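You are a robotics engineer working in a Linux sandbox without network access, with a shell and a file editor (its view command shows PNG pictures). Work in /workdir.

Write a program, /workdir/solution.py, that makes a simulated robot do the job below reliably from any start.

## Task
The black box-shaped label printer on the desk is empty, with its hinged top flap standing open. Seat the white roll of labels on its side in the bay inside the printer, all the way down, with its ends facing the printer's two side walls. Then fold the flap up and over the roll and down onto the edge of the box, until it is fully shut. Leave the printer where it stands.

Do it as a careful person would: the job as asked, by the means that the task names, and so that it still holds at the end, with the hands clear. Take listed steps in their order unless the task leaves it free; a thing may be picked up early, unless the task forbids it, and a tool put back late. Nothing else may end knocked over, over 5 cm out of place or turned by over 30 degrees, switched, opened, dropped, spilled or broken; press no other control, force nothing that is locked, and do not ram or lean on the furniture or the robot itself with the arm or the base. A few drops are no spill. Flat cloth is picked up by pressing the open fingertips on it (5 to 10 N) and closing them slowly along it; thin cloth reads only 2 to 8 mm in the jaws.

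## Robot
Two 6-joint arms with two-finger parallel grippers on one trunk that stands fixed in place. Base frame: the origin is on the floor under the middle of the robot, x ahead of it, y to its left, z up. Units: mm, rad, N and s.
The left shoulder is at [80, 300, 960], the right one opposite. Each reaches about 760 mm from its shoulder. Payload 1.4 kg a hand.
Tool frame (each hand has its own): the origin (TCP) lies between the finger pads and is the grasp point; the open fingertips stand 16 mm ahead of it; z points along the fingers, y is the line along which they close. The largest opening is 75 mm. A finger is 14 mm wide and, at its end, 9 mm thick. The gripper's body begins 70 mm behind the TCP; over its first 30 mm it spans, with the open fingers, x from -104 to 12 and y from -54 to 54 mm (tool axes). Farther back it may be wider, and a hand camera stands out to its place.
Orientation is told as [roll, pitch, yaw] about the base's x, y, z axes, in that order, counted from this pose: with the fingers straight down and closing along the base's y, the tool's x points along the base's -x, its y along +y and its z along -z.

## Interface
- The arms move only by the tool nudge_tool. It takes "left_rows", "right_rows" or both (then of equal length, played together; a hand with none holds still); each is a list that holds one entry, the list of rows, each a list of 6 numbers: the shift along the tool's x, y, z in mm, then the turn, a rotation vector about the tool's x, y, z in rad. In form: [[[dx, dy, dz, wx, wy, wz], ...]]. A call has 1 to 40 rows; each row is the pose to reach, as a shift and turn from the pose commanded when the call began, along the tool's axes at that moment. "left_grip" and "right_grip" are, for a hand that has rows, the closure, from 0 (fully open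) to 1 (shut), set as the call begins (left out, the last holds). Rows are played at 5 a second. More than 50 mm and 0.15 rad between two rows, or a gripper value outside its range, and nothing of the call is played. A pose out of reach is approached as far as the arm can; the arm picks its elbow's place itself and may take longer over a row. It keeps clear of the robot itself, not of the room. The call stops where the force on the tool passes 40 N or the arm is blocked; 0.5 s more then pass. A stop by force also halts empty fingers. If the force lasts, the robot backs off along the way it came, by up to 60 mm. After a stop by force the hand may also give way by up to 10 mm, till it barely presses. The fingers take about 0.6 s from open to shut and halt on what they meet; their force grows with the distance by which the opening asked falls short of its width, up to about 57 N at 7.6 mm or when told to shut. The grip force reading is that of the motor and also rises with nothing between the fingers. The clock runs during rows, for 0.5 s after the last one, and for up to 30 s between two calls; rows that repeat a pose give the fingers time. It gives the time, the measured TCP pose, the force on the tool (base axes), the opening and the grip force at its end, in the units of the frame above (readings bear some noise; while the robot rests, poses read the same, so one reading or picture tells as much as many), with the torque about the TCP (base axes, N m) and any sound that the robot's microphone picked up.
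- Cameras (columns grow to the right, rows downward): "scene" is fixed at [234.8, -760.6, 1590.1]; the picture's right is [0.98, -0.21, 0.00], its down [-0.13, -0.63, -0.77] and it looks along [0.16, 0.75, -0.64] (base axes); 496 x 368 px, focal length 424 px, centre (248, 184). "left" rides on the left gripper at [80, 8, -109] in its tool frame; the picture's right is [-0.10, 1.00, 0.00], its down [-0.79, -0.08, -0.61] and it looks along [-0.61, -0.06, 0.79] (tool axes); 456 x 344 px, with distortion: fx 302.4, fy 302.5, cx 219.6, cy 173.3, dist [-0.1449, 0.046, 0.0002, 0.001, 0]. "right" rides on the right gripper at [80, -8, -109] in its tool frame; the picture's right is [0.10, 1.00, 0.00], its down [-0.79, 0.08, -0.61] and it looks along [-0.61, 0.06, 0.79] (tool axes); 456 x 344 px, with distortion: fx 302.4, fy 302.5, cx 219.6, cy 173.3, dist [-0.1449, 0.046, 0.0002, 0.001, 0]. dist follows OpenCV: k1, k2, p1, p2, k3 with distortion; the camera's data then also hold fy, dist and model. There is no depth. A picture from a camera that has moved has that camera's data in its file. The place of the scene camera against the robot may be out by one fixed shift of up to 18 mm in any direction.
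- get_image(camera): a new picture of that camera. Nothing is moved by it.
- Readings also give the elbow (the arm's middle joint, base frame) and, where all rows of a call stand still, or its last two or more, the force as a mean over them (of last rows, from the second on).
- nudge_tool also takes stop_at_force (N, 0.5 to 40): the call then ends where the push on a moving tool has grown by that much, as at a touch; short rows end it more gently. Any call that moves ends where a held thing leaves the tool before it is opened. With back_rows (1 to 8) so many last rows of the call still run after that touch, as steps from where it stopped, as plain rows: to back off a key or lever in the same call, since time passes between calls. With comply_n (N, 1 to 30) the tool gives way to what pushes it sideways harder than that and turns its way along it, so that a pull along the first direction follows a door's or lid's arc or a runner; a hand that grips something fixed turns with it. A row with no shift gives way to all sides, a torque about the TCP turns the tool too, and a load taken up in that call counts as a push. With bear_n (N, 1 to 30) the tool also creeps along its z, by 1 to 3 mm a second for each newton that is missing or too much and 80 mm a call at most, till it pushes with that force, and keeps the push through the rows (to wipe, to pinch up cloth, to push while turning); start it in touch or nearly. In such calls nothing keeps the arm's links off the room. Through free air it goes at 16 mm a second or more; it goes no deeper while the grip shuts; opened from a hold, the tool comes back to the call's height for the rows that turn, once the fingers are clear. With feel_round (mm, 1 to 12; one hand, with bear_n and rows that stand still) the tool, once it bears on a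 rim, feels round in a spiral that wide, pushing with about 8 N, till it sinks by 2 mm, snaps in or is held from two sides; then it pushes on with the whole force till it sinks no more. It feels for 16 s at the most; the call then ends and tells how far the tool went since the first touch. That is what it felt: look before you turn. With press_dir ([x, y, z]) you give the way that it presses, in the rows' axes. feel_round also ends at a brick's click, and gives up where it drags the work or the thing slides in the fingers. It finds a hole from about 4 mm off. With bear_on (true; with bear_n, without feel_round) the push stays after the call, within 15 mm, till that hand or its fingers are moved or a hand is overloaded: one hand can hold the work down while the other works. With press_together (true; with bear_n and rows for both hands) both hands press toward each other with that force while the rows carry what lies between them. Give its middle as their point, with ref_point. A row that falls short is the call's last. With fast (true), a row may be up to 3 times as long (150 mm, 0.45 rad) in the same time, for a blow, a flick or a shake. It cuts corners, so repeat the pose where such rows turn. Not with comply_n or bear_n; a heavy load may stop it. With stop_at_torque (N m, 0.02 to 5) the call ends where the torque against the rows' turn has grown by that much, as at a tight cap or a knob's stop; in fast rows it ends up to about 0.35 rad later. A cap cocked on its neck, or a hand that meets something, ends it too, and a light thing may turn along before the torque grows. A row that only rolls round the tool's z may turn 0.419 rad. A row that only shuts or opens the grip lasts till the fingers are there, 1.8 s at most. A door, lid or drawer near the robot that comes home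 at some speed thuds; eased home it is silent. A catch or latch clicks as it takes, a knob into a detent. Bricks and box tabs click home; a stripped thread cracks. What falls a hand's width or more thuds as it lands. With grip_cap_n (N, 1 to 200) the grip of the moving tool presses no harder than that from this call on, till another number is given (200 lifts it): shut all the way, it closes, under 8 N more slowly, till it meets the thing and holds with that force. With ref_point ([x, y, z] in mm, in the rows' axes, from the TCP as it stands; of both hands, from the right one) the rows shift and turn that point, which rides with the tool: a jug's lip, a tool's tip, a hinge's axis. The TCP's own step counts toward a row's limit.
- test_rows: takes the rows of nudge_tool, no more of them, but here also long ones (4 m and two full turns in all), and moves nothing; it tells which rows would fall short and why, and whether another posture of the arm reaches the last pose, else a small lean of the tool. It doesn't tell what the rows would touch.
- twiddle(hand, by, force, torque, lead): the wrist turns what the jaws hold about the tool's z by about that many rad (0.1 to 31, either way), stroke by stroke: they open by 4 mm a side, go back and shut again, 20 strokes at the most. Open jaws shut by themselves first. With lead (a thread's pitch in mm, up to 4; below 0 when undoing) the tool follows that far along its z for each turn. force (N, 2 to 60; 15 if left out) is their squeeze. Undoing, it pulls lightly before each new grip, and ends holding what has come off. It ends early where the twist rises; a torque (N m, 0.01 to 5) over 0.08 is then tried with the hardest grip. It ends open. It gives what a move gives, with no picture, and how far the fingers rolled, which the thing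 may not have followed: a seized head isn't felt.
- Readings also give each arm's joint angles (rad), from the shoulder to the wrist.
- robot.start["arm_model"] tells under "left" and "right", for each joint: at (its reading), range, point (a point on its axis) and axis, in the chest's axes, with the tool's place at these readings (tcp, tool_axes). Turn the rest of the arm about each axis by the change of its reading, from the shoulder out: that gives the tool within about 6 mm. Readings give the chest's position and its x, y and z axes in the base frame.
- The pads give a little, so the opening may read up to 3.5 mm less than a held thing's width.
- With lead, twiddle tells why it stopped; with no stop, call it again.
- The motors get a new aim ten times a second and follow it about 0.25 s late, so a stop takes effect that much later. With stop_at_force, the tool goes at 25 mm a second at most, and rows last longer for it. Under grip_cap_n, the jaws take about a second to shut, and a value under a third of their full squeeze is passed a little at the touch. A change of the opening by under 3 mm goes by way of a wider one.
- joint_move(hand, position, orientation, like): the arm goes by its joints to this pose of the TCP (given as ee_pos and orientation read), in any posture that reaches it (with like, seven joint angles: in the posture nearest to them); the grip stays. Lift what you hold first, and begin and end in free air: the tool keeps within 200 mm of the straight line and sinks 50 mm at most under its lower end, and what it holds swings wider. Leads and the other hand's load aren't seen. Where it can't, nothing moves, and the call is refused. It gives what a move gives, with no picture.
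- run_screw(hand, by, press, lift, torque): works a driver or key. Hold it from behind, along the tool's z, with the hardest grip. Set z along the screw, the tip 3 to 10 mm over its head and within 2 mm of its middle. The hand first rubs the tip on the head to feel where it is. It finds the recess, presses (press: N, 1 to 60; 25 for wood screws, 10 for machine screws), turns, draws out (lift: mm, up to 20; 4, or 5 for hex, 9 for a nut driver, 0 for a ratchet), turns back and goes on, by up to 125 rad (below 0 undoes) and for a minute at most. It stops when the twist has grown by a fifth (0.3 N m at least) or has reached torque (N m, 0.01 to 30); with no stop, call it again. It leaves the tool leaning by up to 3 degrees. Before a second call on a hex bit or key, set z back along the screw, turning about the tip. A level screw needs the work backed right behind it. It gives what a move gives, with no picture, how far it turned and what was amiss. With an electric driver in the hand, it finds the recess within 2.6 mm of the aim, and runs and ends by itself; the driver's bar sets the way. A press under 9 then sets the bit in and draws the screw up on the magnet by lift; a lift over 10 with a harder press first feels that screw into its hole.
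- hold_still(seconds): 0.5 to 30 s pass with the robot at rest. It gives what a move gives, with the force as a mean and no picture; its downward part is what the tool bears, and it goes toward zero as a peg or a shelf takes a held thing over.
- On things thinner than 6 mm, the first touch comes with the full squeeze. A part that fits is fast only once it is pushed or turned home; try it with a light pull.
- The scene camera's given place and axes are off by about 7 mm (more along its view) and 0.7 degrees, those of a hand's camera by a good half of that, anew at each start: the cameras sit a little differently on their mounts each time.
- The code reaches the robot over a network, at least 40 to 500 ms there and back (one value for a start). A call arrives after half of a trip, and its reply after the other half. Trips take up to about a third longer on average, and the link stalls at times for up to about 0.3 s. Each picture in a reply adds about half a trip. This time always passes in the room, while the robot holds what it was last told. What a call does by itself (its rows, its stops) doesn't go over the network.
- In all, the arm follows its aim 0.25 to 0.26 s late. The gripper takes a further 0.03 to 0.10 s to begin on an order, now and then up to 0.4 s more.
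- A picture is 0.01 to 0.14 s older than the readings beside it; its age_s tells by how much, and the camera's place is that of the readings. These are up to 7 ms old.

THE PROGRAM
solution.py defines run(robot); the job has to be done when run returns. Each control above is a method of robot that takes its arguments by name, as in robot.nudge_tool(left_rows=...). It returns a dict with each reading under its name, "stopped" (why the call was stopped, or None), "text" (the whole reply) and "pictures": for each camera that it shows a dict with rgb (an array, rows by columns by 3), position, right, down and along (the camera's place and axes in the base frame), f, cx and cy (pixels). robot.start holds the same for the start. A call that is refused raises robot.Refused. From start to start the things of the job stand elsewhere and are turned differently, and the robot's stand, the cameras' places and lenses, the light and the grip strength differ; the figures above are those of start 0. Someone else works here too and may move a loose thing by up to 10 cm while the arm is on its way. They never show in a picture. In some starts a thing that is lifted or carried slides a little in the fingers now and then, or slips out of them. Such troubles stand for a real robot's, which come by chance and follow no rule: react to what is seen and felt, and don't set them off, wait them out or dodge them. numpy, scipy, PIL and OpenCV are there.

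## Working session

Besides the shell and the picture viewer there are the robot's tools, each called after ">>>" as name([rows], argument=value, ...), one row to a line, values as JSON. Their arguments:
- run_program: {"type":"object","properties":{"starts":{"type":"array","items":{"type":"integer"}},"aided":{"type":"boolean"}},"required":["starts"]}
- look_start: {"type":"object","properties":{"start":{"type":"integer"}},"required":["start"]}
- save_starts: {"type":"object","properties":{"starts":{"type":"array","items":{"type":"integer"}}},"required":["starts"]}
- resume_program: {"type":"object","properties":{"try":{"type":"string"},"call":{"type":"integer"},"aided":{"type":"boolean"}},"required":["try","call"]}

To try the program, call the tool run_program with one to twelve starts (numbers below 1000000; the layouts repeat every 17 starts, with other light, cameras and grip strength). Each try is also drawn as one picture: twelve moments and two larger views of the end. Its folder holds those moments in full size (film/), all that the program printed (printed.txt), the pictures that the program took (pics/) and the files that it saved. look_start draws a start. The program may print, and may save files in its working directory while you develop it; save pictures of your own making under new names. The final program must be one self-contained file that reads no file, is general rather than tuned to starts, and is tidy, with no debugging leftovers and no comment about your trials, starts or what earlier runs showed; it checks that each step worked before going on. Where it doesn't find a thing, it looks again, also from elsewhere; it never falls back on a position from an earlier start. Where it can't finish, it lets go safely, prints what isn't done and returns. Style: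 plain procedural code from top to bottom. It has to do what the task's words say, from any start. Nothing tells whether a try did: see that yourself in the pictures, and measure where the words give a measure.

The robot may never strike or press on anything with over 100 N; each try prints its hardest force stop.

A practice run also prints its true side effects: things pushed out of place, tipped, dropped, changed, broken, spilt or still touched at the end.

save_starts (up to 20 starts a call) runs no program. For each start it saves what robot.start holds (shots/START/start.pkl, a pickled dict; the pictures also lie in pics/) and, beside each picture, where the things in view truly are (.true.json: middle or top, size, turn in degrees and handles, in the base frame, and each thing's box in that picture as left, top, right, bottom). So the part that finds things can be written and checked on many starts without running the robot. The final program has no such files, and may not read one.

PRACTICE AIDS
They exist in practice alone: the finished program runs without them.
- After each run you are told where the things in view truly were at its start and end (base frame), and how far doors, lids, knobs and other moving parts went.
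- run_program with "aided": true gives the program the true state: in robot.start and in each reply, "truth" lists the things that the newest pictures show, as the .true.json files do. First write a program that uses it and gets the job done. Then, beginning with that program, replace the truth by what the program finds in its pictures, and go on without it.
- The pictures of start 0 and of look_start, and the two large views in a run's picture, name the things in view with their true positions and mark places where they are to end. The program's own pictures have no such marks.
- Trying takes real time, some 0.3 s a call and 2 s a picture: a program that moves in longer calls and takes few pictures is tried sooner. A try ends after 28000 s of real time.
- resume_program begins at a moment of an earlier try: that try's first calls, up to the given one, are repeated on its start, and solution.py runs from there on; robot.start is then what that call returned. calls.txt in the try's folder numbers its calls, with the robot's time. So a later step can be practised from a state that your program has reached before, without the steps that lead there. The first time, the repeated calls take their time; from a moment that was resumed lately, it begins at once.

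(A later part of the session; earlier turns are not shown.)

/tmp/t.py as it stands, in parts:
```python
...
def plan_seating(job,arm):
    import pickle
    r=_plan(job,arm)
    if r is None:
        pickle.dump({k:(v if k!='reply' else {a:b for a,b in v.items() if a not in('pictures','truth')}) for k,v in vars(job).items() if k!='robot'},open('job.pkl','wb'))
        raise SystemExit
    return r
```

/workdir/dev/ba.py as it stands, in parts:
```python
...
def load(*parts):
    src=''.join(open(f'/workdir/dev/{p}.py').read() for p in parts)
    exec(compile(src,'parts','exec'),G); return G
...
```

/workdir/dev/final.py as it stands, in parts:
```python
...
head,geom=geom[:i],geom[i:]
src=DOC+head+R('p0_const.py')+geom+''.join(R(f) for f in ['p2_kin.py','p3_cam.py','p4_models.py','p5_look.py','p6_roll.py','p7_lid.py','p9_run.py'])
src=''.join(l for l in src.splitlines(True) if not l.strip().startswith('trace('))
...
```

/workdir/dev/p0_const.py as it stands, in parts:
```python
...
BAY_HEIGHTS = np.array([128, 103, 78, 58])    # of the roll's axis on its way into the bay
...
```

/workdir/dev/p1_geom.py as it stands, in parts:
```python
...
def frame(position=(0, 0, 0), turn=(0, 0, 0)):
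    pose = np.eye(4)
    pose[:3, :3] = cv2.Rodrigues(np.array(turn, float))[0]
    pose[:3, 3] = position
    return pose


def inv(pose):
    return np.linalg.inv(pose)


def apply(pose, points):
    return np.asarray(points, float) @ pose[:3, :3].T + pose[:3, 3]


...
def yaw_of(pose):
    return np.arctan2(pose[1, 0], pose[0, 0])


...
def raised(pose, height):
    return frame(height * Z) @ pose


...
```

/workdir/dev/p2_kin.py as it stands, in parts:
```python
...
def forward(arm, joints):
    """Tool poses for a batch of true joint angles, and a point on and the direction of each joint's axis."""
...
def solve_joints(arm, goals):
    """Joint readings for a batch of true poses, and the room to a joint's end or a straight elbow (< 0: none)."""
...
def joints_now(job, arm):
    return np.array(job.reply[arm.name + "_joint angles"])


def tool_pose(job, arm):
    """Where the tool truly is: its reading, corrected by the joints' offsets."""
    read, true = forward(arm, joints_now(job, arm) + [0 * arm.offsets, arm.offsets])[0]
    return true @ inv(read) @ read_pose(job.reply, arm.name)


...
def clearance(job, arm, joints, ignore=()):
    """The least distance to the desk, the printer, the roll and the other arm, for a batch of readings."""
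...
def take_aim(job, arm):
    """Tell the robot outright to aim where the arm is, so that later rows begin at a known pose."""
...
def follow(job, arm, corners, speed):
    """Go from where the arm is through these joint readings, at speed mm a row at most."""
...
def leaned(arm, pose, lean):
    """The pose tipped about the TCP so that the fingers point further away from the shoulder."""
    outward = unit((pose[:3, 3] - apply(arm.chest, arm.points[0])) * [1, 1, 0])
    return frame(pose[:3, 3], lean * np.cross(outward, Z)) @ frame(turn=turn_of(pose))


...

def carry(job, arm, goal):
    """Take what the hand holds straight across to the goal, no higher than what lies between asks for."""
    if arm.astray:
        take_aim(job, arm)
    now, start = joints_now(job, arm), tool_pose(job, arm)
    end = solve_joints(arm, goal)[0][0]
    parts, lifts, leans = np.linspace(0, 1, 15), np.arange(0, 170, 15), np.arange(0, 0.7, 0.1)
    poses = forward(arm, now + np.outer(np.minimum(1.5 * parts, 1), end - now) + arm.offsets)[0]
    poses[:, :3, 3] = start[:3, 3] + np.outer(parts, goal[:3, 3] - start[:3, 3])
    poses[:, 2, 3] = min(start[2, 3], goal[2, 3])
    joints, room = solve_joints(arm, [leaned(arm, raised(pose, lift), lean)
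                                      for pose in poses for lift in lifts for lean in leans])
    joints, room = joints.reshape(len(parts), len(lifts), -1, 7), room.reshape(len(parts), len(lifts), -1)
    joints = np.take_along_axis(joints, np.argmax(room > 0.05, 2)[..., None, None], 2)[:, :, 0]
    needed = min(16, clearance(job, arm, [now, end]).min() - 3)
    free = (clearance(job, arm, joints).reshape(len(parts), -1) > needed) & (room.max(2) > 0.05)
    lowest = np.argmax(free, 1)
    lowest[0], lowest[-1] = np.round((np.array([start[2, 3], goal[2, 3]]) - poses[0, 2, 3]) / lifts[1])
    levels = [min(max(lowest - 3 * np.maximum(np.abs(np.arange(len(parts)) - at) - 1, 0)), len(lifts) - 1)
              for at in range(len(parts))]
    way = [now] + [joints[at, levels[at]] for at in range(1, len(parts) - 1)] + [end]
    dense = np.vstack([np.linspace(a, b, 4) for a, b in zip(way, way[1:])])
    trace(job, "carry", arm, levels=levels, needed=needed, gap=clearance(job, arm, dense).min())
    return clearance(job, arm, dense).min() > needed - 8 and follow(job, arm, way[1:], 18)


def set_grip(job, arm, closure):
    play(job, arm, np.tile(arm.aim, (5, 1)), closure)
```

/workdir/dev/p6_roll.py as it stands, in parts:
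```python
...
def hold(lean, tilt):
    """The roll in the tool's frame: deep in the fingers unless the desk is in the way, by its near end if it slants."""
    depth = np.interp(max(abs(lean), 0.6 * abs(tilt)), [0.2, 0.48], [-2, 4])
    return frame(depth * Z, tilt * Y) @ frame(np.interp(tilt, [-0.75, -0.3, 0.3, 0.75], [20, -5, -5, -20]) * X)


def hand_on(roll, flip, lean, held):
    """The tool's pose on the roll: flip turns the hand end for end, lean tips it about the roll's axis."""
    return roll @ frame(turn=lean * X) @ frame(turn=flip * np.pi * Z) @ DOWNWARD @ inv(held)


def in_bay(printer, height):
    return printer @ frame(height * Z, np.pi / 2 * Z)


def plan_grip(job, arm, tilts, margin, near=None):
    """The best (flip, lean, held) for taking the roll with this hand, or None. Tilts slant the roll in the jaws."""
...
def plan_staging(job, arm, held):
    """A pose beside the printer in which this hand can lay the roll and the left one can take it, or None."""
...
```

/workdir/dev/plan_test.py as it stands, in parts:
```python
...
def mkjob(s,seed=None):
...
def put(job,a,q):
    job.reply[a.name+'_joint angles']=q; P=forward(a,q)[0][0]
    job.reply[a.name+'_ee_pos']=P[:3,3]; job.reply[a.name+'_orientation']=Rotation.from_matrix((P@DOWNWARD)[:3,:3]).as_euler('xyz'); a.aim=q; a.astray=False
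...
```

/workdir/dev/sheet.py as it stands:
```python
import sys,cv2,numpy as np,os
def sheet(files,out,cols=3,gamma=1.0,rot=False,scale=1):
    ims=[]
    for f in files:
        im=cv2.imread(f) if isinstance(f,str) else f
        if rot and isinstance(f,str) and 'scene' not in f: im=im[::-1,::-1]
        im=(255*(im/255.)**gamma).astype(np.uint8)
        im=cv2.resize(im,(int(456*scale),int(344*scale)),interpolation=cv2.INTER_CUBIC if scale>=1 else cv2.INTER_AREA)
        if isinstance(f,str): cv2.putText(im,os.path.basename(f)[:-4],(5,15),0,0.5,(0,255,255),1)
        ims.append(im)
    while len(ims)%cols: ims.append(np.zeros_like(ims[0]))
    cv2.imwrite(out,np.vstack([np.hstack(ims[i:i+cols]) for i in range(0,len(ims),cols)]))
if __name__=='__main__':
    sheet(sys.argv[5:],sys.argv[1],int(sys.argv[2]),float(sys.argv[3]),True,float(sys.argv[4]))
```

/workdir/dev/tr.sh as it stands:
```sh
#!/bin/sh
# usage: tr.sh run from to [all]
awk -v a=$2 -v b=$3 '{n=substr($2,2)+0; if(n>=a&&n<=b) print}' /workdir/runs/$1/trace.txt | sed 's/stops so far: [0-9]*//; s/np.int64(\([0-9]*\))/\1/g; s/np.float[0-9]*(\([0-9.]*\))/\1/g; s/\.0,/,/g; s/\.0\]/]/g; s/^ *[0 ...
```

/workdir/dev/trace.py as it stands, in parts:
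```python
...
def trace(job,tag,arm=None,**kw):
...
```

```bash
cd /workdir; grep -E "carry" runs/028_start1006/trace.txt | sed 's/np.int64(\([0-9]*\))/\1/g'; sh dev/tr.sh 028_start1006 40 47 all | cut -c1-200;  sh dev/tr.sh 028_start1006 64 77 all | cut -c1-200; cat dev/dbg.py dev/plan_test.py; grep -h " carry " runs/0{13,16,17,18,19,20,23,24}*/trace.txt | sed 's/np.int64(\([0-9]*\))/\1/g' | grep -o "needed.*" | awk -F'[= ]' '{print $4-$2}' | sort -n | head -20 | tr '\n' ' '
```

```text
  69.4 #32 carry r levels=[0, 0, 0, 0, 0, 0, 0, 0, 0, 0, 0, 0, 0, 1, 1] needed=15.59 gap=18.59
 132.8 #57 carry r levels=[0, 0, 0, 0, 0, 0, 0, 0, 0, 0, 0, 0, 0, 0, 0] needed=16 gap=27.04
 172.7 #76 carry l levels=[1, 1, 1, 2, 5, 5, 5, 5, 5, 5, 2, 5, 5, 5, 5] needed=12.64 gap=-15.36
 172.7 #76 carry l levels=[0, 1, 1, 1, 1, 1, 1, 1, 1, 0, 0, 0, 0, 0, 0] needed=16 gap=21.05
#40 play r (430.2 -122.5 856.2 yaw -149.4 up -0.9) F [-1.4, -0.7, -1.3] w 75.2 lag [2, -10, -12, 6, 0, -1] 
#41 play r (262.7 -338.2 969.6 yaw 179.9 up -6.7) F [1.1, 1.2, 0.5] w 75.2 lag [-9, -6, 3, 6, -3, -13] 
#42 play l (384.6 -106.6 892.3 yaw -149.3 up 0.3) F [-1.1, 1.7, 0.7] w 75.2 lag [5, 12, -9, 2, 6, 4] 
#43 look l pic12 TRUE roll [437, -122, 785] -150.0 3 prn [508, 80, 787] -90.0 lid 100.0
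#43 roll l fit=[sh 0.86 n 132 wh 0.94 r 0.03 (435.9 -129.3 789.7 yaw -149.3 up 0.2)]
#44 play l (421.4 -116.0 848.1 yaw -148.9 up 0.2) F [-6.8, 5.3, -0.3] w 75.2 lag [-4, 16, -16, -2, -11, -12] 
#45 look l pic13 TRUE roll [377, -188, 785] -92.0 161 prn [508, 80, 787] -90.0 lid 100.0
#45 roll l fit=[sh 0.11 n 130 wh 0.07 r 0.01 (435.3 -126.4 789.2 yaw -144.9 up 0.2)]
#46 play l (260.7 339.7 967.2 yaw -180.0 up -6.2) F [0.7, -0.6, -2] w 75.2 lag [-4, -5, -9, 2, 4, -9] 
#47 look - pic14 TRUE roll [377, -188, 785] -92.0 161 prn [508, 80, 787] -90.0 lid 100.0
#47 roll - fit=[sh 0.83 n 133 wh 0.68 r 0.23 (379.6 -186.9 784.6 yaw 89.4 up 0.0)]
#47 stage r total=0.66 spot=(-100.0 -200.0 35.0 yaw 30.0 up 0.0)
#64 play r (427.6 -123.2 850.5 yaw -149.4 up -0.7) F [0.6, -0.3, -2.3] w 74.9 lag [2, -11, -18, 14, -1, 2] 
#65 play r (260.5 -340.6 969.2 yaw -179.9 up -5.9) F [2.7, 0.4, 1.1] w 74.9 lag [-7, -11, 10, 1, -8, -8] 
#66 play l (389.1 -115.6 892.5 yaw -149.4 up 0.2) F [1.8, -2, -0.3] w 75.2 lag [4, 13, -5, 4, -2, 1] 
#67 look l pic20 TRUE roll [438, -125, 785] -150.0 153 prn [508, 80, 787] -90.0 lid 100.0
#67 roll l fit=[sh 0.87 n 131 wh 0.94 r 0.02 (436.5 -131.3 789.4 yaw -149.3 up 0.3)]
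#68 play l (425.2 -120.9 845.5 yaw -149.4 up 0.0) F [-6.9, 5.7, 0.3] w 75.2 lag [-4, 27, -35, 22, -8, -7] 
#69 look l pic21 TRUE roll [438, -125, 785] -150.0 153 prn [508, 80, 787] -90.0 lid 100.0
#69 roll l fit=[sh 0.85 n 131 wh 0.92 r 0.00 (436.8 -131.0 789.4 yaw -149.0 up 0.4)]
#70 play l (428.9 -129.7 814.8 yaw -149.4 up 0.3) F [-5.6, 5.8, -0.7] w 75.2 lag [-1, 3, 10, -8, -8, 6] 
#71 play l (433.9 -134.2 791.6 yaw -148.9 up 0.2) F [-3.2, 3.9, 1.1] w 75.2 lag [-2, 28, -30, 12, -11, 2] 
#72 look l pic22 TRUE roll [438, -125, 785] -150.0 153 prn [508, 80, 787] -90.0 lid 100.0
#72 held l fit=[sh 0.86 n 98] held=(-0.7 0.6 1.3 yaw 0.2 up 0.0)
#73 play l (433.9 -134.5 791.0 yaw -148.9 up 0.2) F [2.8, -2.45, 2.26] w 68.9 lag [0, 24, -25, 10, -9, 2] 
#74 play l (425.5 -125.2 804.0 yaw -148.8 up 0.7) F [7.4, -7, -2.6] w 68.9 lag [3, -18, -36, 9, -10, 3] 
#75 look l pic23 TRUE roll [429, -116, 797] -150.0 151 prn [508, 80, 787] -90.0 lid 100.0
#75 held l fit=[sh 0.85 n 88] held=(-0.7 -0.1 0.6 yaw 0.2 up 0.0)
#76 look - pic24 TRUE roll [429, -116, 797] -150.0 151 prn [508, 80, 787] -90.0 lid 100.0
#76 printer - fit=[sh 0.87 n 539 (530.8 82.2 749.2 yaw 0.7 up -0.4)]
#76 plan l plan=(0, array([0.14, 0.14, 0.14, 0.14]))
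#76 carry l levels=[1, 1, 1, 2, 5, 5, 5, 5, 5, 5, 2, 5, 5, 5, 5] needed=12.64 gap=-15.36
#76 stage l total=0.80 spot=(-100.0 -200.0 35.0 yaw 30.0 up 0.0)
#76 carry l levels=[0, 1, 1, 1, 1, 1, 1, 1, 1, 0, 0, 0, 0, 0, 0] needed=16 gap=21.05
#77 play l (427.2 -119.5 811.9 yaw 151.1 up -21.3) F [5.3, -5.6, -2.8] w 68.9 lag [4, -36, -3, -21, -4, -2] 
from ba import *
from types import SimpleNamespace
import sheet
load('p1_geom','p0_const','p2_kin','p3_cam','p4_models','p5_look','p6_roll','p7_lid')
G['trace']=lambda *a,**k:None
globals().update({k:v for k,v in G.items() if not k.startswith('__')})
def getview(e):
    v=SimpleNamespace(**e['view']); rgb=v.rgb.astype(np.float32); v.rgb=rgb; v.clear=v.clear.astype(np.float32)
    soft=np.log(cv2.GaussianBlur(rgb,(0,0),1.2)+8); v.grey=cv2.GaussianBlur(rgb.mean(2),(0,0),0.6); v.tint=soft[...,1]-(soft[...,0]+soft[...,2])/2
    return v
def getlog(run): return pickle.load(open(f'/workdir/runs/{run}/log.pkl','rb'))
def true_printer(e):
    t=e['truth']['label printer']; yaw=np.radians(t['yaw']+90)
    return frame([*t['centre'][:2],DESK],yaw*Z)@frame([27,0,0])
def tile(ims,out,cols=2):
    while len(ims)%cols: ims.append(np.zeros_like(ims[0]))
    h=max(i.shape[0] for i in ims); w=max(i.shape[1] for i in ims)
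    ims=[cv2.copyMakeBorder(i,0,h-i.shape[0],0,w-i.shape[1],0) for i in ims]
    cv2.imwrite(out,np.vstack([np.hstack(ims[i:i+cols]) for i in range(0,len(ims),cols)]))
from dbg import *
import json,time
def mkjob(s,seed=None):
    S=pickle.load(open(f'/workdir/shots/{s}/start.pkl','rb'))
    T={a['name']:a for a in (lambda d:d if isinstance(d,list) else d['things'])(json.load(open(glob.glob(f'/workdir/shots/{s}/pics/*scene.true.json')[0])))}
    job=SimpleNamespace(reply=dict(S),printer=None,lid=LID_OPEN,roll=None,ruled_out=[],arms=[make_arm(S,h) for h in('left','right')])
    job.printer=true_printer({'truth':T})
    rng=np.random.default_rng(seed)
    for a in job.arms:
        if seed is not None: a.offsets=rng.normal(size=7)*OFFSET_SPREAD*[.5,.5,0,.5,1,1,1]
        put(job,a,solve_joints(a,frame([260,a.side*340,965],-0.1*Y)@DOWNWARD)[0][0])
    r=T.get('label roll')
    job.roll=r and frame(r['centre'],np.radians(r['yaw'])*Z)
    return job
def put(job,a,q):
    job.reply[a.name+'_joint angles']=q; P=forward(a,q)[0][0]
    job.reply[a.name+'_ee_pos']=P[:3,3]; job.reply[a.name+'_orientation']=Rotation.from_matrix((P@DOWNWARD)[:3,:3]).as_euler('xyz'); a.aim=q; a.astray=False
if __name__=='__main__':
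    for s in range(17):
        j=mkjob(s); print(s,j.printer[:2,3],None if j.roll is None else (j.roll[:2,3],round(np.degrees(yaw_of(j.roll)))),None if j.roll is None else (j.roll[:2,3]-j.printer[:2,3]))
-32.63 -25.29 0.23 0.43 0.57 0.63 0.89 1.4 1.41 1.51 1.88 2.18 2.34 2.42 2.51 2.83 2.9 3 3 3 
```

```bash
cd /workdir/dev; cat > carry_test.py <<'E'
from plan_test import *
import sys
REC={}
def fake_follow(job,arm,corners,speed):
    corners=np.reshape(corners,(-1,7)); REC['way']=np.vstack([joints_now(job,arm),corners]); put(job,arm,corners[-1]); return True
G['follow']=fake_follow
def tr(job,tag,arm=None,**k): REC[tag]=k
G['trace']=tr
def case(s,seed):
    """plan the whole chain offline; returns list of (what, ok, info)"""
    job=mkjob(s,seed); rng=np.random.default_rng(seed+1000*s); out=[]
    left,right=job.arms
    job.printer=frame(job.printer[:3,3]+[*rng.normal(size=2)*9,0],rng.normal()*0.012*Z)
    if job.roll is None: return out
    if seed%2:
        a=rng.uniform(0,6.28); r=rng.uniform(40,100)
        roll=frame(job.roll[:3,3]+[r*np.cos(a),r*np.sin(a),0],rng.uniform(0,6.28)*Z)
        l=apply(inv(job.printer),roll[:3,3])
        if l[1]<-140 and l[0]>-165: job.roll=roll
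    bay=solve_joints(left,hand_on(in_bay(job.printer,BAY_HEIGHTS[0]),0,-0.2,hold(0,0)))[0]
    home=[joints_now(job,a) for a in job.arms]
    def take(arm,grip):
        arm.held=grip[2]@frame([rng.normal()*2.5,0,rng.normal()*1.5])
        P=raised(hand_on(job.roll,*grip),rng.uniform(12,26))
        put(job,arm,solve_joints(arm,P)[0][0])
    grip=plan_grip(job,left,(0,),6,bay)
    if grip is None:
        for arm in job.arms[::-1]:
            g=plan_grip(job,arm,np.linspace(-.9,.9,13),6); spot=g and plan_staging(job,arm,g[2])
            if spot is not None: break
        if spot is None: return [('nostage',False,None)]
        take(arm,g); ok=G['carry'](job,arm,raised(spot,25)@inv(arm.held)); out.append(('stage',bool(ok),dict(REC.get('carry',{})),REC.get('way')))
        arm.held=None; put(job,arm,home[arm.side<0])
        job.roll=frame(spot[:3,3]+[*rng.normal(size=2)*5,0],(yaw_of(spot)+rng.normal()*0.02)*Z)
        grip=plan_grip(job,left,(0,),6,bay)
        if grip is None: return out+[('nogrip',False,None)]
    take(left,grip); plan=plan_seating(job,left)
    if plan is None: return out+[('noplan',False,None)]
    ok=G['carry'](job,left,hand_on(in_bay(job.printer,BAY_HEIGHTS[0]),plan[0],-plan[1][0],left.held))
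    return out+[('bay',bool(ok),dict(REC.get('carry',{})),REC.get('way'))]
if __name__=='__main__':
    from multiprocessing import Pool
    import collections
    n=int(sys.argv[1]); cs=[(s,k) for s in range(17) for k in range(n)]
    with Pool(int(sys.argv[2]) if len(sys.argv)>2 else 4) as p: R=p.starmap(case,cs)
    pickle.dump((cs,R),open('/tmp/carry.pkl','wb'))
    print(collections.Counter((o[0],o[1]) for r in R for o in r))
    for c,r in zip(cs,R):
        for o in r:
            if not o[1]: print(c,o[0],o[2] and ([int(a) for a in o[2].get('levels',[])],round(o[2]['needed'],1),round(o[2]['gap'],1)))
    for w in('stage','bay'):
        g=np.array([o[2]['gap'] for r in R for o in r if o[0]==w]); print(w,'gap pct',np.percentile(g,[0,1,5,50]).round(1))
E
nproc; time OMP_NUM_THREADS=1 OPENBLAS_NUM_THREADS=1 timeout 550 python3 carry_test.py 12 $(nproc)
```

```text
2
Counter({('bay', True): 180, ('stage', True): 128, ('bay', False): 24})
(0, 1) bay ([1, 1, 1, 3, 5, 5, 5, 5, 5, 2, 0, 2, 5, 5, 5], np.float64(12.6), np.float64(-21.4))
(0, 2) bay ([0, 2, 2, 2, 4, 5, 6, 6, 6, 3, 0, 0, 2, 5, 5], np.float64(12.6), np.float64(-22.3))
(0, 7) bay ([1, 1, 1, 3, 5, 5, 5, 5, 5, 5, 2, 5, 5, 5, 5], np.float64(12.6), np.float64(-16.4))
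(1, 2) bay ([0, 1, 1, 1, 2, 5, 5, 5, 5, 5, 2, 5, 5, 5, 5], np.float64(12.6), np.float64(-13.1))
(2, 3) bay ([0, 0, 0, 0, 0, 1, 1, 1, 0, 0, 3, 6, 6, 6, 6], np.float64(12.6), np.float64(-17.8))
(3, 2) bay ([1, 1, 1, 3, 5, 5, 5, 5, 5, 5, 2, 2, 5, 5, 5], np.float64(7.0), np.float64(-20.0))
(3, 8) bay ([0, 2, 2, 2, 2, 5, 5, 5, 5, 2, 0, 0, 2, 5, 5], np.float64(12.6), np.float64(-23.1))
(3, 9) bay ([0, 1, 1, 1, 2, 5, 5, 5, 5, 5, 2, 5, 5, 5, 5], np.float64(12.6), np.float64(-10.8))
(3, 10) bay ([1, 1, 1, 3, 5, 5, 5, 5, 5, 5, 2, 5, 5, 5, 5], np.float64(12.6), np.float64(-13.9))
(4, 3) bay ([0, 1, 1, 1, 2, 5, 5, 5, 5, 5, 2, 2, 5, 5, 5], np.float64(13.1), np.float64(-19.7))
(4, 8) bay ([0, 1, 1, 1, 3, 5, 5, 5, 5, 5, 2, 5, 5, 5, 5], np.float64(12.8), np.float64(-11.7))
(5, 1) bay ([0, 0, 0, 0, 0, 0, 1, 1, 1, 3, 6, 6, 6, 6, 6], np.float64(12.6), np.float64(1.2))
(5, 3) bay ([0, 0, 0, 0, 1, 1, 1, 1, 0, 0, 2, 5, 5, 5, 5], np.float64(12.6), np.float64(-20.3))
(6, 3) bay ([0, 0, 0, 0, 1, 1, 3, 3, 3, 0, 2, 5, 5, 5, 5], np.float64(12.6), np.float64(-19.9))
(7, 2) bay ([0, 0, 0, 1, 1, 2, 5, 5, 5, 2, 2, 5, 5, 5, 5], np.float64(12.6), np.float64(-20.4))
(7, 4) bay ([0, 0, 0, 1, 1, 1, 1, 1, 0, 0, 2, 5, 5, 5, 5], np.float64(12.6), np.float64(-20.2))
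(7, 5) bay ([0, 1, 1, 1, 3, 5, 5, 5, 5, 5, 2, 5, 5, 5, 5], np.float64(12.6), np.float64(-14.0))
(7, 8) bay ([0, 0, 0, 0, 1, 1, 1, 1, 0, 0, 3, 6, 6, 6, 6], np.float64(12.6), np.float64(-20.2))
(9, 3) bay ([0, 1, 3, 5, 6, 6, 6, 6, 6, 6, 6, 3, 2, 5, 5], np.float64(13.1), np.float64(-19.4))
(10, 7) bay ([2, 2, 2, 4, 5, 6, 6, 6, 6, 6, 3, 6, 6, 6, 6], np.float64(12.6), np.float64(-13.3))
(10, 11) bay ([0, 1, 2, 2, 2, 5, 6, 6, 6, 6, 3, 2, 5, 5, 5], np.float64(12.6), np.float64(-20.5))
(11, 3) bay ([0, 1, 1, 1, 1, 4, 5, 5, 5, 2, 0, 2, 5, 5, 5], np.float64(12.8), np.float64(-21.6))
(11, 8) bay ([0, 2, 2, 2, 4, 5, 6, 6, 6, 6, 3, 5, 5, 5, 5], np.float64(12.8), np.float64(-7.8))
(14, 3) bay ([0, 1, 2, 2, 2, 2, 2, 0, 0, 0, 0, 2, 5, 5, 5], np.float64(13.1), np.float64(-25.7))
stage gap pct [12.2 13.7 14.5 21.7]
bay gap pct [-25.7 -22.3 -20.   15.6]
real	6m29.573s
user	9m54.713s
sys	2m18.000s
```

```bash
cd /workdir/dev; cat > /tmp/ct.py <<'E'
import sys; sys.path.insert(0,'/workdir/dev')
from carry_test import *
import copy
JOBS=[]
_c=G['carry']
def spy(job,arm,goal):
    JOBS.append((copy.deepcopy(SimpleNamespace(**{**vars(job),'reply':{k:v for k,v in job.reply.items() if k!='pictures'}})),arm.name,goal)); return _c(job,arm,goal)
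G['carry']=spy
cs,R=pickle.load(open('/tmp/carry.pkl','rb'))
bad=[c for c,r in zip(cs,R) if not all(o[1] for o in r)]
keep=[]
for c in bad:
    case(*c); keep.append((c,)+JOBS[-1])
pickle.dump(keep,open('/tmp/badjobs.pkl','wb'))
E
OMP_NUM_THREADS=1 python3 /tmp/ct.py; cat > /tmp/ct2.py <<'E'
import sys; sys.path.insert(0,'/workdir/dev')
from carry_test import *
np.set_printoptions(linewidth=200,suppress=True,precision=2)
for c,job,name,goal in pickle.load(open('/tmp/badjobs.pkl','rb')):
    if c not in [(0,1),(7,4),(14,3)]: continue
    arm=job.arms[0]
    now, start = joints_now(job, arm), tool_pose(job, arm)
    end = solve_joints(arm, goal)[0][0]
    parts, lifts, leans = np.linspace(0, 1, 15), np.arange(0, 170, 15), np.arange(0, 0.7, 0.1)
    poses = forward(arm, now + np.outer(np.minimum(1.5 * parts, 1), end - now) + arm.offsets)[0]
    poses[:, :3, 3] = start[:3, 3] + np.outer(parts, goal[:3, 3] - start[:3, 3])
    poses[:, 2, 3] = min(start[2, 3], goal[2, 3])
    joints, room = solve_joints(arm, [leaned(arm, raised(pose, lift), lean) for pose in poses for lift in lifts for lean in leans])
    joints, room = joints.reshape(len(parts), len(lifts), -1, 7), room.reshape(len(parts), len(lifts), -1)
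    k=np.argmax(room > 0.05, 2)
    joints = np.take_along_axis(joints, k[..., None, None], 2)[:, :, 0]
    print(c,apply(inv(job.printer),start[:3,3]),now,end)
    A=clearance(job,arm,joints).reshape(15,-1); B=clearance(job,arm,joints,('lid',)).reshape(15,-1)
    for i in range(4,15): print(i,' '.join(f'{a:4.0f}{"L" if a<b else " "}{kk if r>.05 else "x"}' for a,b,kk,r in zip(A[i],B[i],k[i],room[i].max(1))))
E
python3 /tmp/ct2.py
```

```text
(0, 1) [-102.69 -202.64   50.13] [0.74 1.18 0.   0.74 0.96 1.48 1.32] [0.37 0.88 0.   0.98 1.12 1.6  1.98]
4   -3 0   10 0   10 0   14 0   19 0   28 0   40 0   53 0   66 1   77L1   80L1   82L1
5   -5 0   -5 0   -5 0    0 0    6 0   20 0   33 0   47 0   61 0   73L1   75L1   78L1
6  -18 0  -18 0  -14 0  -12 0   -1 0   14 0   29 0   44 0   59 0   67L0   74L1   77L1
7  -20 0  -20 0  -20 0  -16 0   -1 0   14 0   29 0   44 0   59 0   67L0   74L1   77L1
8  -22 x  -19 x  -17 x  -14 x   -1 x   14 x   29 x   44 x   59 x   67Lx   70Lx   58Lx
9  -22 x  -14 x  -13 x  -12 x   -1 x   14 x   29 x   44 x   59 x   67Lx   70Lx   58Lx
10  -21 x  -19 x  -18 x  -13 x   -1 x   14 x   29 x   44 x   59 x   63Lx   65Lx   49Lx
11  -14 x  -14 x  -14 x  -14 x   -1 x   14 x   29 x   44 x   51Lx   54Lx   57Lx   42Lx
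12  -16 x  -16 x  -16 x  -16 x   -1 x   14 x   29 x   41Lx   44Lx   46Lx   49Lx   32Lx
13  -11 0  -11 0  -11 0  -11 0   -1 0   14 0   29 0   34L0   36L0   39L0   42L0   45L1
14   -1 0    2 0    3 0    3 0    3 0   14 0   24L0   27L0   29L0   32L0   35L1   37L1
(7, 4) [ -91.15 -261.52   59.11] [0.8  1.15 0.   0.76 1.05 1.61 1.76] [0.3  0.76 0.   1.2  1.11 1.61 1.91]
4   12 0   26 0   41 0   56 0   63 0   69 0   77 0   85L0   87L0   91L1   94L1   96L1
5   11 0   26 0   38 0   41 0   45 0   53 0   63 0   73L0   75L0   78L0   84L1   87L1
6   11 0   20 0   21 0   23 0   29 0   40 0   51 0   63 0   70L0   72L0   79L1   82L1
7    2 x    2 x    4 x    6 x   15 x   28 x   42 x   56 x   68Lx   70Lx   73Lx   68Lx
8  -15 x  -15 x  -14 x   -6 x    9 x   24 x   39 x   54 x   66Lx   69Lx   71Lx   68Lx
9  -13 x  -11 x  -11 x   -6 x    9 x   24 x   39 x   54 x   63Lx   66Lx   69Lx   67Lx
10  -17 x  -17 x  -16 x   -6 x    9 x   24 x   39 x   54 x   57Lx   60Lx   63Lx   61Lx
11  -14 x  -14 x  -14 x   -6 x    9 x   24 x   39 x   47Lx   50Lx   53Lx   55Lx   57Lx
12   -9 0   -9 0   -9 0   -6 0    9 0   24 0   38L0   41L0   44L0   46L0   49L0   52L1
13  -16 0  -16 0  -16 0   -6 0    9 0   24 0   32L0   34L0   37L0   40L0   42L0   45L1
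14    3 0    3 0    3 0    3 0    9 0   23L0   25L0   28L0   31L0   33L0   36L0   39L1
(14, 3) [-100.89 -226.78   51.  ] [0.65 1.14 0.   0.91 0.84 1.63 1.85] [0.22 1.03 0.   0.79 1.15 1.64 1.96]
4   -4 0   11 0   26 0   32 0   35 0   41 0   50 0   62 0   74 0   86 1   99 1  104L1
5   -3 0   12 0   15 0   17 0   20 0   29 0   40 0   53 0   67 0   79 1   94 1  100L1
6   -7 x   -0 x   -0 x    2 x    7 x   19 x   33 x   47 x   61 x   76 x   89Lx   96Lx
7  -15 x  -15 x  -14 x  -13 x   -0 x   15 x   30 x   45 x   60 x   75 x   84Lx   96Lx
8  -15 x  -15 x  -15 x  -13 x   -0 x   15 x   30 x   45 x   60 x   75 x   79Lx   92Lx
9  -26 x  -21 x  -21 x  -16 x   -1 x   14 x   29 x   44 x   59 x   71Lx   74Lx   78Lx
10  -22 x  -20 x  -14 x   -8 x   -1 x   14 x   29 x   44 x   59 x   62Lx   54Lx   70Lx
11  -20 x  -20 x  -20 x  -15 x   -0 x   15 x   30 x   45 x   51Lx   54Lx   47Lx   62Lx
12  -14 x  -12 x  -12 x  -12 x   -0 x   15 x   30 x   42Lx   44Lx   47Lx   40Lx   54Lx
13  -13 0  -13 0  -13 0  -13 0   -0 0   15 0   30 0   34L0   37L0   41L1   43L1   46L1
14   -5 0    0 0    3 0    3 0    3 0   15 0   25L0   27L0   31L1   33L1   36L1   39L1
```

```bash
cd /workdir/dev; python3 - <<'E'
s=open('p2_kin.py').read()
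i=s.index('def carry(job, arm, goal):'); j=s.index('def set_grip(')
s=s[:i]+'''def carry(job, arm, goal):
    """Take what the hand holds straight across to the goal, no higher than what lies between asks for."""
    if arm.astray:
        take_aim(job, arm)
    now, start = joints_now(job, arm), tool_pose(job, arm)
    end = solve_joints(arm, goal)[0][0]
    parts, lifts, leans = np.linspace(0, 1, 15), np.arange(0, 170, 15), np.arange(0, 0.7, 0.1)
    wrist_first = np.minimum(np.outer(parts, [1, 1, 1, 1, 1, 1, 1.5]), 1)
    poses = forward(arm, now + wrist_first * (end - now) + arm.offsets)[0]
    poses[:, :3, 3] = start[:3, 3] + np.outer(parts, goal[:3, 3] - start[:3, 3])
    poses[:, 2, 3] = min(start[2, 3], goal[2, 3])
    joints, room = solve_joints(arm, [leaned(arm, raised(pose, lift), lean)
                                      for pose in poses for lift in lifts for lean in leans])
    joints, room = joints.reshape(len(parts), len(lifts), -1, 7), room.reshape(len(parts), len(lifts), -1)
    strain = np.maximum(0.05 - room, 0) + 0.02 * leans
    joints = np.take_along_axis(joints, strain.argmin(2)[..., None, None], 2)[:, :, 0]
    needed = min(16, clearance(job, arm, [now, end]).min() - 3)
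    too_near = np.maximum(needed - clearance(job, arm, joints).reshape(len(parts), -1), 0)
    lowest = np.argmin(too_near + 50 * strain.min(2) + 0.02 * lifts, 1)
    lowest[0], lowest[-1] = np.round((np.array([start[2, 3], goal[2, 3]]) - poses[0, 2, 3]) / lifts[1])
    stations = np.arange(len(parts))
    levels = np.array([max(lowest - 3 * np.maximum(np.abs(stations - at) - 1, 0)) for at in stations])
    levels = np.minimum(np.maximum.accumulate(levels), np.maximum.accumulate(levels[::-1])[::-1])
    for extra in range(4):
        way = [now, *joints[stations, np.minimum(levels + extra, len(lifts) - 1)][1:-1], end]
        dense = np.vstack([np.linspace(a, b, 4) for a, b in zip(way, way[1:])])
        trace(job, "carry", arm, levels=(levels + extra).tolist(), needed=needed, gap=clearance(job, arm, dense).min())
        if clearance(job, arm, dense).min() > needed - 6:
            return follow(job, arm, way[1:], 18)
    return False


'''+s[j:]
open('p2_kin.py','w').write(s)
E
cat > /tmp/ct3.py <<'E'
import sys; sys.path.insert(0,'/workdir/dev')
from carry_test import *
np.set_printoptions(linewidth=200,suppress=True,precision=2)
for c,job,name,goal in pickle.load(open('/tmp/badjobs.pkl','rb')):
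    arm=job.arms[0]; ok=G['carry'](job,arm,goal); r=REC['carry']; w=REC['way']
    room=np.minimum(w-arm.low,arm.high-w)[:,arm.high>arm.low].min(0)
    print(c,ok,r['levels'],round(r['needed'],1),round(r['gap'],1),room,'minj4',w[:,3].min().round(2),'jerk',np.abs(np.diff(w,2,axis=0)).max().round(2))
E
OMP_NUM_THREADS=1 python3 /tmp/ct3.py
```

```text
(0, 1) True [1, 1, 1, 3, 5, 5, 6, 6, 6, 6, 6, 5, 5, 5, 5] 12.6 13.2 [2.28 0.88 0.71 0.41 1.45 0.08] minj4 0.74 jerk 0.11
(0, 2) True [0, 2, 2, 2, 4, 5, 6, 6, 6, 6, 6, 6, 6, 6, 6] 12.6 15.6 [2.24 0.86 0.74 0.42 1.41 0.08] minj4 0.77 jerk 0.11
(0, 7) True [1, 1, 1, 3, 5, 5, 5, 5, 5, 5, 5, 5, 5, 5, 5] 12.6 15.6 [2.27 0.92 0.77 0.37 1.45 0.12] minj4 0.8 jerk 0.11
(1, 2) True [0, 1, 2, 2, 2, 5, 5, 5, 5, 5, 5, 5, 5, 5, 5] 12.6 13.4 [2.28 0.95 0.9  0.5  1.41 0.13] minj4 0.94 jerk 0.15
(2, 3) True [0, 0, 0, 0, 0, 2, 2, 4, 6, 6, 6, 6, 6, 6, 6] 12.6 15.6 [2.33 0.75 0.58 0.46 1.5  0.14] minj4 0.61 jerk 0.1
(3, 2) True [1, 1, 2, 3, 5, 5, 5, 5, 5, 5, 5, 5, 5, 5, 5] 7.0 5.6 [2.29 0.93 0.88 0.43 1.39 0.09] minj4 0.92 jerk 0.1
(3, 8) True [0, 2, 2, 2, 2, 5, 6, 6, 6, 6, 6, 5, 5, 5, 5] 12.6 13.4 [2.23 0.89 0.75 0.2  1.42 0.06] minj4 0.79 jerk 0.16
(3, 9) True [0, 1, 1, 1, 2, 5, 5, 5, 5, 5, 5, 5, 5, 5, 5] 12.6 13.5 [2.23 0.92 0.77 0.35 1.45 0.13] minj4 0.81 jerk 0.16
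(3, 10) True [1, 1, 1, 3, 5, 5, 5, 5, 5, 5, 5, 5, 5, 5, 5] 12.6 15.6 [2.25 0.92 0.78 0.41 1.46 0.14] minj4 0.81 jerk 0.11
(4, 3) True [0, 1, 1, 1, 2, 5, 5, 5, 5, 5, 5, 5, 5, 5, 5] 13.1 14.4 [2.42 0.89 0.66 0.33 1.38 0.11] minj4 0.7 jerk 0.16
(4, 8) True [0, 1, 2, 2, 3, 5, 5, 5, 5, 5, 5, 5, 5, 5, 5] 12.8 15.8 [2.33 0.91 0.72 0.23 1.4  0.12] minj4 0.75 jerk 0.11
(5, 1) True [0, 0, 0, 0, 0, 0, 1, 2, 5, 6, 6, 6, 6, 6, 6] 12.6 15.6 [2.09 0.91 0.79 0.61 1.5  0.24] minj4 0.83 jerk 0.11
(5, 3) True [0, 0, 0, 0, 1, 1, 4, 5, 5, 5, 5, 5, 5, 5, 5] 12.6 15.6 [2.3  0.97 0.92 0.53 1.5  0.14] minj4 0.95 jerk 0.15
(6, 3) True [0, 0, 0, 1, 2, 2, 3, 5, 5, 5, 5, 5, 5, 5, 5] 12.6 13.1 [2.36 0.83 0.71 0.27 1.5  0.15] minj4 0.74 jerk 0.1
(7, 2) True [0, 0, 0, 1, 1, 2, 5, 5, 5, 5, 5, 5, 5, 5, 5] 12.6 13.3 [2.22 0.9  0.79 0.5  1.53 0.16] minj4 0.83 jerk 0.15
(7, 4) True [0, 0, 0, 1, 1, 1, 4, 5, 5, 5, 5, 5, 5, 5, 5] 12.6 15.6 [2.22 0.91 0.73 0.41 1.49 0.13] minj4 0.76 jerk 0.15
(7, 5) True [0, 1, 1, 1, 3, 5, 6, 6, 6, 6, 6, 5, 5, 5, 5] 12.6 13.2 [2.31 0.91 0.78 0.47 1.45 0.15] minj4 0.82 jerk 0.1
(7, 8) True [0, 0, 0, 0, 1, 1, 3, 5, 6, 6, 6, 6, 5, 5, 5] 12.6 12.4 [2.21 0.89 0.76 0.36 1.49 0.15] minj4 0.8 jerk 0.1
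(9, 3) True [0, 1, 3, 5, 6, 6, 6, 6, 6, 6, 6, 6, 6, 6, 6] 13.1 14.5 [2.43 0.75 0.53 0.28 1.38 0.07] minj4 0.56 jerk 0.51
(10, 7) True [2, 2, 2, 4, 5, 6, 6, 6, 6, 6, 6, 6, 6, 6, 6] 12.6 14.6 [2.29 0.93 0.84 0.33 1.45 0.12] minj4 0.88 jerk 0.1
(10, 11) True [0, 1, 2, 2, 2, 5, 6, 6, 6, 6, 6, 6, 5, 5, 5] 12.6 13.5 [2.21 0.92 0.79 0.34 1.46 0.1 ] minj4 0.83 jerk 0.16
(11, 3) True [0, 1, 1, 1, 1, 4, 5, 5, 5, 5, 5, 5, 5, 5, 5] 12.8 15.8 [2.36 0.89 0.72 0.32 1.48 0.09] minj4 0.76 jerk 0.16
(11, 8) True [0, 2, 2, 2, 4, 5, 6, 6, 6, 6, 6, 6, 6, 5, 5] 12.8 13.6 [2.34 0.95 0.74 0.24 1.4  0.14] minj4 0.77 jerk 0.1
(14, 3) True [0, 1, 2, 2, 2, 5, 5, 5, 5, 5, 5, 5, 5, 5, 5] 13.1 14.3 [2.37 0.92 0.76 0.39 1.47 0.1 ] minj4 0.79 jerk 0.16
```

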